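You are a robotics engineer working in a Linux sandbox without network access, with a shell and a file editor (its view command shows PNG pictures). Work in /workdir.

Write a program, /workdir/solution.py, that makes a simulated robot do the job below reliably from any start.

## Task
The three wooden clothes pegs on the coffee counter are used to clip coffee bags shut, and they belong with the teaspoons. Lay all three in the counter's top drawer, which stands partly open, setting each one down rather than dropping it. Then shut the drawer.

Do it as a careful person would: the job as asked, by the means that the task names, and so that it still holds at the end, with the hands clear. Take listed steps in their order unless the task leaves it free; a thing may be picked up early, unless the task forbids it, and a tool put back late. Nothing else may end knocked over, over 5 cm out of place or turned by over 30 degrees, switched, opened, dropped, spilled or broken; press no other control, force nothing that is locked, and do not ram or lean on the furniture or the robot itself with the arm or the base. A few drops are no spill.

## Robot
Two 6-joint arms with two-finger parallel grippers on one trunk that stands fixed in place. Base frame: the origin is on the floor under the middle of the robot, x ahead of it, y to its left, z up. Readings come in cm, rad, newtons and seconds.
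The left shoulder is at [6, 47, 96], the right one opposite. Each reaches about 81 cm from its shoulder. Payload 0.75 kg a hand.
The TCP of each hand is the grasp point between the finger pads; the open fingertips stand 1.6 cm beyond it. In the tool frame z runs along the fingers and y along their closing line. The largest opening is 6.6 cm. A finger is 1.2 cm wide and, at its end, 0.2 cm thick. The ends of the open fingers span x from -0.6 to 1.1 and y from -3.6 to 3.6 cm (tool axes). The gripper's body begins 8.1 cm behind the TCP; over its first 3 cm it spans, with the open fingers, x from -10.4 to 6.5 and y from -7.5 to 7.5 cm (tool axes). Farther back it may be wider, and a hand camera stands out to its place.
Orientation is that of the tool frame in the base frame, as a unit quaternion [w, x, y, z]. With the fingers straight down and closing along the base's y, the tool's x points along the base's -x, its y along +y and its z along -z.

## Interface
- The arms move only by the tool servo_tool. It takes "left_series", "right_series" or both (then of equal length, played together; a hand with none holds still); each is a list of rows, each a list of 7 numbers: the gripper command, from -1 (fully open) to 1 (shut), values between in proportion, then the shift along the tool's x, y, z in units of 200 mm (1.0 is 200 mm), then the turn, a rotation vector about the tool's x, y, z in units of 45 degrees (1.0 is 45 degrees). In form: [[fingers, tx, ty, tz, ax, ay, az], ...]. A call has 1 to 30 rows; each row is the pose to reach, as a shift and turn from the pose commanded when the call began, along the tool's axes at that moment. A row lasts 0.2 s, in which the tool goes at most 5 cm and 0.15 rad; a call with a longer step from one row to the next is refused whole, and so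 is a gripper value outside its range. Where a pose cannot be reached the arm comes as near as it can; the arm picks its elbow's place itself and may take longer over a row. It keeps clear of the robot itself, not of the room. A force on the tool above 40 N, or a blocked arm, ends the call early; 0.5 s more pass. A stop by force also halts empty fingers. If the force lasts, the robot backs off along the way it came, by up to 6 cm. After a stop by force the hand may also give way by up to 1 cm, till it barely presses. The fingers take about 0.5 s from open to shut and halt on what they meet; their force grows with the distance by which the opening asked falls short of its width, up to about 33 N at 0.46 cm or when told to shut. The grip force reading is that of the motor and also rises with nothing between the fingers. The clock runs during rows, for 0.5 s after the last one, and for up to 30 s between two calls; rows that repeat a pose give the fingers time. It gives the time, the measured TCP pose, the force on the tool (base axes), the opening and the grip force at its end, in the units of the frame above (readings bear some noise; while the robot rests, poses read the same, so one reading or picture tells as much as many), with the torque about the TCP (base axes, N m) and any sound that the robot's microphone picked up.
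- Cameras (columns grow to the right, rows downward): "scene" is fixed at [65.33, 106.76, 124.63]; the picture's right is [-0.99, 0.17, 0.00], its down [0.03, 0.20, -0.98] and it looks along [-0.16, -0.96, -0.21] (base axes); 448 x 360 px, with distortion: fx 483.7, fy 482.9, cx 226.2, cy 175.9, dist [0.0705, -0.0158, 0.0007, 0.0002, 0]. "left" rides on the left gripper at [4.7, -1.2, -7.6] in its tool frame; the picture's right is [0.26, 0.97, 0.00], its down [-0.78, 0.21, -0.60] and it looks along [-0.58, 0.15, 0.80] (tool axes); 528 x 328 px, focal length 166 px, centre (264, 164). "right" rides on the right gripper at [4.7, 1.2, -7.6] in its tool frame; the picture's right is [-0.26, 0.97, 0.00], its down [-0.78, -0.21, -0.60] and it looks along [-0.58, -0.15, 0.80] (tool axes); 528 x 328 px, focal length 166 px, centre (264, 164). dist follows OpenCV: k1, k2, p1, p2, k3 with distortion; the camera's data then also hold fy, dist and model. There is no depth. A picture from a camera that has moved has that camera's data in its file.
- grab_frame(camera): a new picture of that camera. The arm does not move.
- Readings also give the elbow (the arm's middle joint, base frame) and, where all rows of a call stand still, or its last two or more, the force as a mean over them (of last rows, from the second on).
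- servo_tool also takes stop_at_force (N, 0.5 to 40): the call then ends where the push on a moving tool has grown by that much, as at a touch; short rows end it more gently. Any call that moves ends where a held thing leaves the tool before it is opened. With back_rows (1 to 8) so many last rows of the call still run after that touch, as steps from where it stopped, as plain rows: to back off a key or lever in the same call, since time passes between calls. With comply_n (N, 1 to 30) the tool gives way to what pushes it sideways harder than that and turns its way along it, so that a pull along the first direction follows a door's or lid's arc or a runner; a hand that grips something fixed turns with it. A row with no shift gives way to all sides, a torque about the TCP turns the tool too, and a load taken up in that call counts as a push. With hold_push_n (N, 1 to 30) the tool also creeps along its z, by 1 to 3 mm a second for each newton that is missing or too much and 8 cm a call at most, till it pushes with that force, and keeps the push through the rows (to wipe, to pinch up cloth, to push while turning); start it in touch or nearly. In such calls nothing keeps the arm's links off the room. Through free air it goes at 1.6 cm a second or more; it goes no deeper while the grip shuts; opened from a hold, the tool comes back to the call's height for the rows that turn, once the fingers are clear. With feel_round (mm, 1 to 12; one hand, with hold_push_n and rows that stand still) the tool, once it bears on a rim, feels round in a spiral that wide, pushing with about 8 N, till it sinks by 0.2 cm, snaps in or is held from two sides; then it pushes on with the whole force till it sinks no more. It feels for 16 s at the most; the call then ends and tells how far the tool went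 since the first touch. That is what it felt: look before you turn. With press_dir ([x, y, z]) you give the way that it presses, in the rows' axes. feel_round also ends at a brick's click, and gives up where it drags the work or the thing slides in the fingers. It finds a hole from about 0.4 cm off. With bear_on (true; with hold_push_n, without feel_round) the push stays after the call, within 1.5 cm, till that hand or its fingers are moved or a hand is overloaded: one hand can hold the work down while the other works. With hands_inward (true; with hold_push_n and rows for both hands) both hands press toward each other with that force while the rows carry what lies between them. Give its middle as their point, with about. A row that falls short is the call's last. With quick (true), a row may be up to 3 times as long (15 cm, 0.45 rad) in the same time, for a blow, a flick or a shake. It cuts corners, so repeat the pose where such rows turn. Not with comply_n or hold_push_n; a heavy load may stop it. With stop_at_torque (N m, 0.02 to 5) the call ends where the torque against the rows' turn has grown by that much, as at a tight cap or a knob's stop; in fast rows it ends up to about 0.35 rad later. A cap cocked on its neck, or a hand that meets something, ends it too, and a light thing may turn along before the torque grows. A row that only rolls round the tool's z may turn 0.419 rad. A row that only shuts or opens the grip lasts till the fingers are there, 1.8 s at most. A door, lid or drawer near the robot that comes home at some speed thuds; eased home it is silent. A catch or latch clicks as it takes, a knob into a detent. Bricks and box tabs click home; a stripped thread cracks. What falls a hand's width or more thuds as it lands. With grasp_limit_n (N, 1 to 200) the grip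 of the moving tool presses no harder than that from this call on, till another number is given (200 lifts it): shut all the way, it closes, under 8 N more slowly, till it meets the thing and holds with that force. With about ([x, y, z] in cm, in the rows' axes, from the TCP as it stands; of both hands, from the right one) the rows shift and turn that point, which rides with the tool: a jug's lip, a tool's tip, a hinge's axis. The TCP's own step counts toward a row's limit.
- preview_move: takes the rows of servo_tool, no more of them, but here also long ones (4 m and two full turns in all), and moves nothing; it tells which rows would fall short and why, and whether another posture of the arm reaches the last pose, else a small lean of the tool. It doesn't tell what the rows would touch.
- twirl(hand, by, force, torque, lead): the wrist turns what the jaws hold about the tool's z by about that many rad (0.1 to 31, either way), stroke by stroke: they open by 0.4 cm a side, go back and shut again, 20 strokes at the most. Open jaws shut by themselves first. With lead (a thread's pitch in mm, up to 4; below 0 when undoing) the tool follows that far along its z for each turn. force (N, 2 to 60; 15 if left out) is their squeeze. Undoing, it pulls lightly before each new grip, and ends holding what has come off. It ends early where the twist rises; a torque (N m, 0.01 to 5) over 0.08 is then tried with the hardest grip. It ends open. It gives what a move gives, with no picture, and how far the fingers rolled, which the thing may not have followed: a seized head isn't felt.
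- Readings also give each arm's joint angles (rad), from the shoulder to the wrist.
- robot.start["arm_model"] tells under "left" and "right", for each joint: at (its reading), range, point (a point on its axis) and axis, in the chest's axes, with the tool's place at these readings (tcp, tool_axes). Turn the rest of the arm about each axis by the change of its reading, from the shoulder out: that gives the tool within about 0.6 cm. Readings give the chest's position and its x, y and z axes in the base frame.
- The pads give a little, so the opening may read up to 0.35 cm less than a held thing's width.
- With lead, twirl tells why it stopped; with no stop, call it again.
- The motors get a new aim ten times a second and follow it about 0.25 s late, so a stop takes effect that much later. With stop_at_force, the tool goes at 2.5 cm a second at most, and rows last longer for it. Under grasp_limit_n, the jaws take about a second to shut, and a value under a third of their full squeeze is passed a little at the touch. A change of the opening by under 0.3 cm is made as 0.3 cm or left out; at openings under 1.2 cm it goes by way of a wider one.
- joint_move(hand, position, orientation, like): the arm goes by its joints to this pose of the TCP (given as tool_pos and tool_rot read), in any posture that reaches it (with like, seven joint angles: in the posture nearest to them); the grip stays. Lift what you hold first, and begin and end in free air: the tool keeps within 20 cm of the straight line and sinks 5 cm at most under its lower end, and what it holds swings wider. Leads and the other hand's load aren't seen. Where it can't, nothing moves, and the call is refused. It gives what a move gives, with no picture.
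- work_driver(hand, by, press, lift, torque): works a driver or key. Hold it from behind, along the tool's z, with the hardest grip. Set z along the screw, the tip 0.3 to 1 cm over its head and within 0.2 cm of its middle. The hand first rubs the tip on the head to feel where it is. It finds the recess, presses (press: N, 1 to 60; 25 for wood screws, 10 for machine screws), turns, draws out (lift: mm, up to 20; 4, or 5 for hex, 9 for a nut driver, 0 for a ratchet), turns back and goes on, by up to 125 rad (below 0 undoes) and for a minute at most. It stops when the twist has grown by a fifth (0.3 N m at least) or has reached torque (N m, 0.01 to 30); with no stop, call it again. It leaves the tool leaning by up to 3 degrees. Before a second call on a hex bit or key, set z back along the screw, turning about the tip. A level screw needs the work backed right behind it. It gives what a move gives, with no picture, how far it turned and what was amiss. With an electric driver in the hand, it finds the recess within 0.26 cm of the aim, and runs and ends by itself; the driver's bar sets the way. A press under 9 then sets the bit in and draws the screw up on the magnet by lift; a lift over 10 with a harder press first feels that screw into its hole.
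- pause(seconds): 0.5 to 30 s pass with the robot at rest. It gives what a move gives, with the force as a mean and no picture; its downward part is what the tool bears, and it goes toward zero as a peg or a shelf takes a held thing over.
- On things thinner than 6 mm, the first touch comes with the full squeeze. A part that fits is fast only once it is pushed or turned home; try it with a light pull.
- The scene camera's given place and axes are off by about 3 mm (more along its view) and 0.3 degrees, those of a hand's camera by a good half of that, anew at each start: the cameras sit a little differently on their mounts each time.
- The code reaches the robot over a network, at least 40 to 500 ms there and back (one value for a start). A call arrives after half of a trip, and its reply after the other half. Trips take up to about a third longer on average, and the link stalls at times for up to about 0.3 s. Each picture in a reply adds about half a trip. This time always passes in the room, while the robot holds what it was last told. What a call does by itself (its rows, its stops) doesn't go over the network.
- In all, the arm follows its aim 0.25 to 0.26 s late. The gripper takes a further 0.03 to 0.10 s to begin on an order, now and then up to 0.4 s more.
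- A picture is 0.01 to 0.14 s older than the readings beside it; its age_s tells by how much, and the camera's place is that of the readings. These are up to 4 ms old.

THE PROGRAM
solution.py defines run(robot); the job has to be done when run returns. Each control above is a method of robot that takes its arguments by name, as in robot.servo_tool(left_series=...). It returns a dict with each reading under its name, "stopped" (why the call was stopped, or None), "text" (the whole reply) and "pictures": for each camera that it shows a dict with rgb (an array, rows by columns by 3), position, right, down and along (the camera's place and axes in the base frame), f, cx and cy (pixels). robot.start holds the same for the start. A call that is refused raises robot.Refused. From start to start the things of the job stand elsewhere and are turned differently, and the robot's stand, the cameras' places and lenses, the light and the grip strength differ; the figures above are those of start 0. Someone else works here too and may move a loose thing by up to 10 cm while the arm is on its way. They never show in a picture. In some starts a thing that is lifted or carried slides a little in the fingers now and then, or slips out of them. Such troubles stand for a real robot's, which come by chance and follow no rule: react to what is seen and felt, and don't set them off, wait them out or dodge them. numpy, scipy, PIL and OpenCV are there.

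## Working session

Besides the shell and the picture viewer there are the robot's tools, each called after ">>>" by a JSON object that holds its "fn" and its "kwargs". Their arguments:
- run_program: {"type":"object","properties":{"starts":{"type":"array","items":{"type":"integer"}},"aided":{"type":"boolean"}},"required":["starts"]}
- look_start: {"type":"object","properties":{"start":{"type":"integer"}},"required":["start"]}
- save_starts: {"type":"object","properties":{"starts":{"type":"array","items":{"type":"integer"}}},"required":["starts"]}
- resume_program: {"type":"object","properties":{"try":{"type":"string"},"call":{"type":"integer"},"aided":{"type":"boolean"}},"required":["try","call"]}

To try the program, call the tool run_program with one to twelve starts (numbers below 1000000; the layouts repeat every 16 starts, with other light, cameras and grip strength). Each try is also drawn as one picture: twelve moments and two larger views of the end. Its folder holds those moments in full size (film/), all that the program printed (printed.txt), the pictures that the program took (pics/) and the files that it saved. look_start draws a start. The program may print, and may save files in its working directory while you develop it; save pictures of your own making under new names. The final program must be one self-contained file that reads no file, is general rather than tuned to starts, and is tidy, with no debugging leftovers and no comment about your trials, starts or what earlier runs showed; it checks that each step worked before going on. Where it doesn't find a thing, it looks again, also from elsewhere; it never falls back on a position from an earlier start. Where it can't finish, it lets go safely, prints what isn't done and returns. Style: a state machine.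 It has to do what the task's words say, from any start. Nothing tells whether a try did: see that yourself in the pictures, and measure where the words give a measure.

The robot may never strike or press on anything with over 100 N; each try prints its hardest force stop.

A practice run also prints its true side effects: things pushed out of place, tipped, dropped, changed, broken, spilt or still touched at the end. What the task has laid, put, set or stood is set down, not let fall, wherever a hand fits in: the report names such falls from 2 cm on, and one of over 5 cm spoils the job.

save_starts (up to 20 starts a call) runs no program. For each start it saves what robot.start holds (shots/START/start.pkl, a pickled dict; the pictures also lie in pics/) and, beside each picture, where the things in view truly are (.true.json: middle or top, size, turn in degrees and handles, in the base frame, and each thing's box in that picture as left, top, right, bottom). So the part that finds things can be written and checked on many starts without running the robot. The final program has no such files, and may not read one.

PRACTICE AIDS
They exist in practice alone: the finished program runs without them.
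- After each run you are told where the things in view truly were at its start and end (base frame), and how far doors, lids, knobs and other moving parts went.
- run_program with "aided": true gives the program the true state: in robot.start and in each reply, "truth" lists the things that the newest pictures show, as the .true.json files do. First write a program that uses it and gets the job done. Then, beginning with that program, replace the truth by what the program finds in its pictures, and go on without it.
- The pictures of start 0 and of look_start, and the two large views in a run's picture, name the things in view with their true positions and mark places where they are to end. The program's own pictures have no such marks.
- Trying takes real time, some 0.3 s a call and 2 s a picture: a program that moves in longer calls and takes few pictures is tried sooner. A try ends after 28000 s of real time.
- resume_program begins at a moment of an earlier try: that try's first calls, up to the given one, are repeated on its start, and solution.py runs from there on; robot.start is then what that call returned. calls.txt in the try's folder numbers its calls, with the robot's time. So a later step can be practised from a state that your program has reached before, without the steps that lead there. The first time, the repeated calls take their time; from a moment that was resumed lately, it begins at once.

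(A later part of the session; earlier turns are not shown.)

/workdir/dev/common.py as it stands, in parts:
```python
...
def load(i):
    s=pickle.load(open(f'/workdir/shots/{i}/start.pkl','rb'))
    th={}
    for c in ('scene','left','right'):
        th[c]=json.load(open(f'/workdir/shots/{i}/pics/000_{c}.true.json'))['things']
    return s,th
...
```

```bash
cd /workdir/dev; python - <<'EOF'
import pickle
L=pickle.load(open('/workdir/runs/008_start0/log.pkl','rb'))
print(L[-1]['reply'].keys());print(L[-1]['reply']['text'])
EOF
grep -h -i "click\|stop" ../runs/00[78]*/out.txt | cut -c1-260; grep -h -i "click" ../runs/008_start0/calls.txt | cut -c1-400; for r in ../runs/008*; do echo $r; grep " shut " $r/out.txt | cut -c1-120; done; cat ../runs/008_start7/printed.txt
```

```text
dict_keys(['stopped', 'text', 'clock', 'left_tool_pos', 'left_tool_rot', 'left_wrist_force', 'left_mean force', 'left_ft_torque', 'left_gripper_width', 'left_gripper_force', 'left_joint angles', 'left_elbow', 'right_tool_pos', 'right_tool_rot', 'right_wrist_force', 'right_mean force', 'right_ft_torque', 'right_gripper_width', 'right_gripper_force', 'right_joint angles', 'right_elbow', "right joints allow a turn about the tool's z of", 'chest position', 'chest axes'])
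clock: 151.2
left_tool_pos: [29.87, 47.41, 115.55]
left_tool_rot: [-0.002, 0.0, 1.0, -0.011]
left_wrist_force: [-0.2, 0.0, 0.3]
left_mean force: [0.53, 0.09, -0.02]
left_ft_torque: [0.02, -0.02, 0.01]
left_gripper_width: 6.6
left_gripper_force: 0.1
left_joint angles: [-0.035, -0.346, 0.0, 1.602, 0.023, 1.89, -0.028]
left_elbow: [1.4, 46.79, 126.19]
right_tool_pos: [37.91, -32.33, 114.23]
right_tool_rot: [0.017, -0.022, 1.0, 0.0]
right_wrist_force: [-14.8, -6.0, -12.9]
right_mean force: [-14.19, -5.83, -12.94]
right_ft_torque: [0.09, -0.44, -0.04]
right_gripper_width: 0.0
right_gripper_force: 26.0
right_joint angles: [0.438, -0.012, 0.0, 1.309, -0.012, 1.813, 0.389]
right_elbow: [11.09, -44.61, 126.1]
right joints allow a turn about the tool's z of: [2.618, -3.316]
chest position: [0.0, 0.01, 96.0]
chest axes: [[1.0, 0.0, 0.0], [0.0, 1.0, 0.0], [0.0, 0.0, 1.0]]
   39 68s lay r [-8.8 -4.3 75.9 90.  16.3 -0.9] w 1.13 F [6.0, 5.5, 0.2] stopped in row 5 (right hand): the force on the tool passed its limit at 40 N (the readings are from after the stop); the commanded pose is now the measured one 
   75 129s shut l [ 3.8 19.8 80.4 -8.7 79.7 -5.4] w 0.0 F [-6.9, -6.3, 8.1]  heard: click
   67 140s shut r [ 2.5 -7.  80.1 -1.8 79.4 -5.3] w 0.0 F [1.6, 11.1, 0.7]  heard: click
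   77 155s shut r [  3.4 -18.6  77.4   1.5  76.8  -1.1] w 0.0 F [1.7, 18.2, -10.1]  heard: click
   75 130s shut r [  2.9 -18.1  77.5   1.9  75.4  -0.7] w 0.0 F [8.4, 14.0, -8.1]  heard: click
   70 124s shut r [ 3.5  1.5 80.4 -0.7 80.1 -1.5] w 0.0 F [-21.6, -17.7, 10.9]  heard: click
   77 114s lay l [ -9.3 -13.2  75.5 -89.8  10.5   0.9] w 2.41 F [-2.1, 1.1, 1.3] stopped in row 1 (left hand): the force on the tool passed its limit at 40 N (the readings are from after the stop); the commanded pose is now the measured one 
   85 135s shut l [  2.8  19.7  80.1 -11.6  79.7  -5. ] w 0.0 F [-11.6, -10.2, 11.9]  heard: click
stops so far: 1, the hardest at 40 N
   86 136s shut l [  2.8  19.9  80.  -11.4  79.9  -5.3] w 0.0 F [-5.7, -1.5, 2.3] stopped in row 5 (left hand): the force on the tool passed its limit at 40 N (the readings are from after the stop); the commanded pose is now the measured one 
   86 149s shut r [ 3.5 -1.5 80.2  0.1 80.  -1.1] w 0.0 F [-19.3, -20.0, 10.8]  heard: click
../runs/008_start0
   65 132s shut r [-19.4  -7.2  91.9   6.4  56.7  -0.7] w 0.0 F [-8.5, -31.7, 0.9]  
   66 135s shut r [-19.2  -7.1  80.2   6.5  56.1   0.3] w 0.0 F [1.0, 8.0, 4.6]  
   67 140s shut r [ 2.5 -7.  80.1 -1.8 79.4 -5.3] w 0.0 F [1.6, 11.1, 0.7]  heard: click
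   68 142s shut r [ 2.5 -6.9 80.  -0.8 79.9 -5.7] w 0.0 F [-1.8, 20.9, -0.1]  
   69 146s shut r [-7.9 -7.4 90.5  2.2 70.  -5.4] w 0.0 F [0.5, -2.7, -7.7]  
   70 151s shut r [  5.5 -27.  112.6  47.5   1.9  -0. ] w 0.0 F [-14.8, -6.0, -12.9]  
../runs/008_start11
   73 142s shut r [-20.4 -23.2 101.3  31.4  46.6   0.6] w 0.0 F [-2.3, -20.2, -5.2]  
   74 145s shut r [-20.4 -18.6  90.8   5.6  54.9   1.2] w 0.0 F [-8.1, -30.1, 1.5]  
   75 148s shut r [-19.8 -18.   78.2   5.3  54.8   1.3] w 0.0 F [-8.9, -31.3, 9.1]  
   76 153s shut r [  2.8 -18.7  77.3   1.1  76.6  -1. ] w 0.0 F [1.4, 2.2, -4.1]  
   77 155s shut r [  3.4 -18.6  77.4   1.5  76.8  -1.1] w 0.0 F [1.7, 18.2, -10.1]  heard: click
   78 158s shut r [ -8.4 -18.9  90.6   3.5  68.8  -1. ] w 0.0 F [-0.3, -4.3, -7.5]  
   79 164s shut r [-19.2 -26.4 109.2 107.   24.9  -2.6] w 0.0 F [-8.5, -12.7, -9.3]  
   80 167s shut r [-23.7 -29.5 112.7 151.3   4.9  -2.7] w 0.0 F [-8.3, -21.0, -16.5]  
../runs/008_start12
   73 122s shut r [-19.7 -17.9  92.5   8.6  58.1  -0.3] w 0.0 F [-6.8, -25.9, 0.3]  
   74 124s shut r [-19.5 -17.6  79.1   8.7  58.1  -0.3] w 0.0 F [-6.6, -25.0, 6.8]  
   75 130s shut r [  2.9 -18.1  77.5   1.9  75.4  -0.7] w 0.0 F [8.4, 14.0, -8.1]  heard: click
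   76 132s shut r [  3.  -17.9  77.4   2.7  75.5  -0.8] w 0.0 F [2.2, 20.1, -9.3]  
   77 135s shut r [ -8.1 -18.   90.    5.1  69.1  -1.7] w 0.0 F [0.4, -1.3, -7.6]  
   78 140s shut r [  8.6 -30.4 114.7  54.7   3.7   0.5] w 0.0 F [-16.0, -6.9, -14.0]  
../runs/008_start3
   67 115s shut r [-19.8   1.6  92.6  -0.7  30.    0.7] w 0.0 F [1.0, 2.3, 6.6]  
   68 117s shut r [-19.6   1.8  80.7  -0.4  30.3   0.7] w 0.0 F [0.5, 4.0, 6.1]  
   69 122s shut r [ 2.5  1.6 80.1 -0.5 79.5 -1.5] w 0.0 F [-7.8, -11.6, 9.3]  
   70 124s shut r [ 3.5  1.5 80.4 -0.7 80.1 -1.5] w 0.0 F [-21.6, -17.7, 10.9]  heard: click
   71 127s shut r [-8.7  1.3 90.3 -0.2 51.4 -2.3] w 0.0 F [0.8, -2.1, -9.0]  
   72 131s shut r [-16.6   4.5 105.6  15.8  10.9  -0.1] w 0.0 F [-11.1, -16.6, -10.7]  
../runs/008_start7
   83 127s shut l [-18.4  20.1  92.2 -24.5  45.6   0.1] w 0.0 F [0.4, 2.5, 7.1]  
   84 129s shut l [-18.2  20.1  80.3 -24.5  45.8   0.2] w 0.0 F [0.8, 4.5, 5.4]  
   85 135s shut l [  2.8  19.7  80.1 -11.6  79.7  -5. ] w 0.0 F [-11.6, -10.2, 11.9]  heard: click
   86 136s shut l [  2.8  19.9  80.  -11.4  79.9  -5.3] w 0.0 F [-5.7, -1.5, 2.3] stopped in row 5 (left hand): the forc
   87 139s shut l [ -7.9  19.4  91.1 -17.9  58.1  -3.1] w 0.0 F [0.4, -2.7, -10.5]  
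   88 143s shut l [ -4.5  -8.3 113.7   2.8   1.9   1.2] w 0.0 F [-15.8, 3.1, -15.0]  
../runs/008_start9
   83 140s shut r [-19.8  -1.5  92.8   1.3  29.    0.4] w 0.0 F [0.5, 3.8, 6.5]  
   84 142s shut r [-19.7  -1.4  80.8   1.3  29.1   0.5] w 0.0 F [0.8, 4.2, 6.3]  
   85 147s shut r [ 2.6 -1.4 80.2  0.4 79.6 -1.1] w 0.0 F [-9.2, -13.4, 8.9]  
   86 149s shut r [ 3.5 -1.5 80.2  0.1 80.  -1.1] w 0.0 F [-19.3, -20.0, 10.8]  heard: click
   87 152s shut r [-8.5 -1.8 90.4  0.9 57.6 -2.4] w 0.0 F [2.5, 2.9, -8.3]  
   88 156s shut r [-16.4  -2.  104.1  16.3   9.6  -0.2] w 0.0 F [-12.2, -19.6, -11.4]  
```

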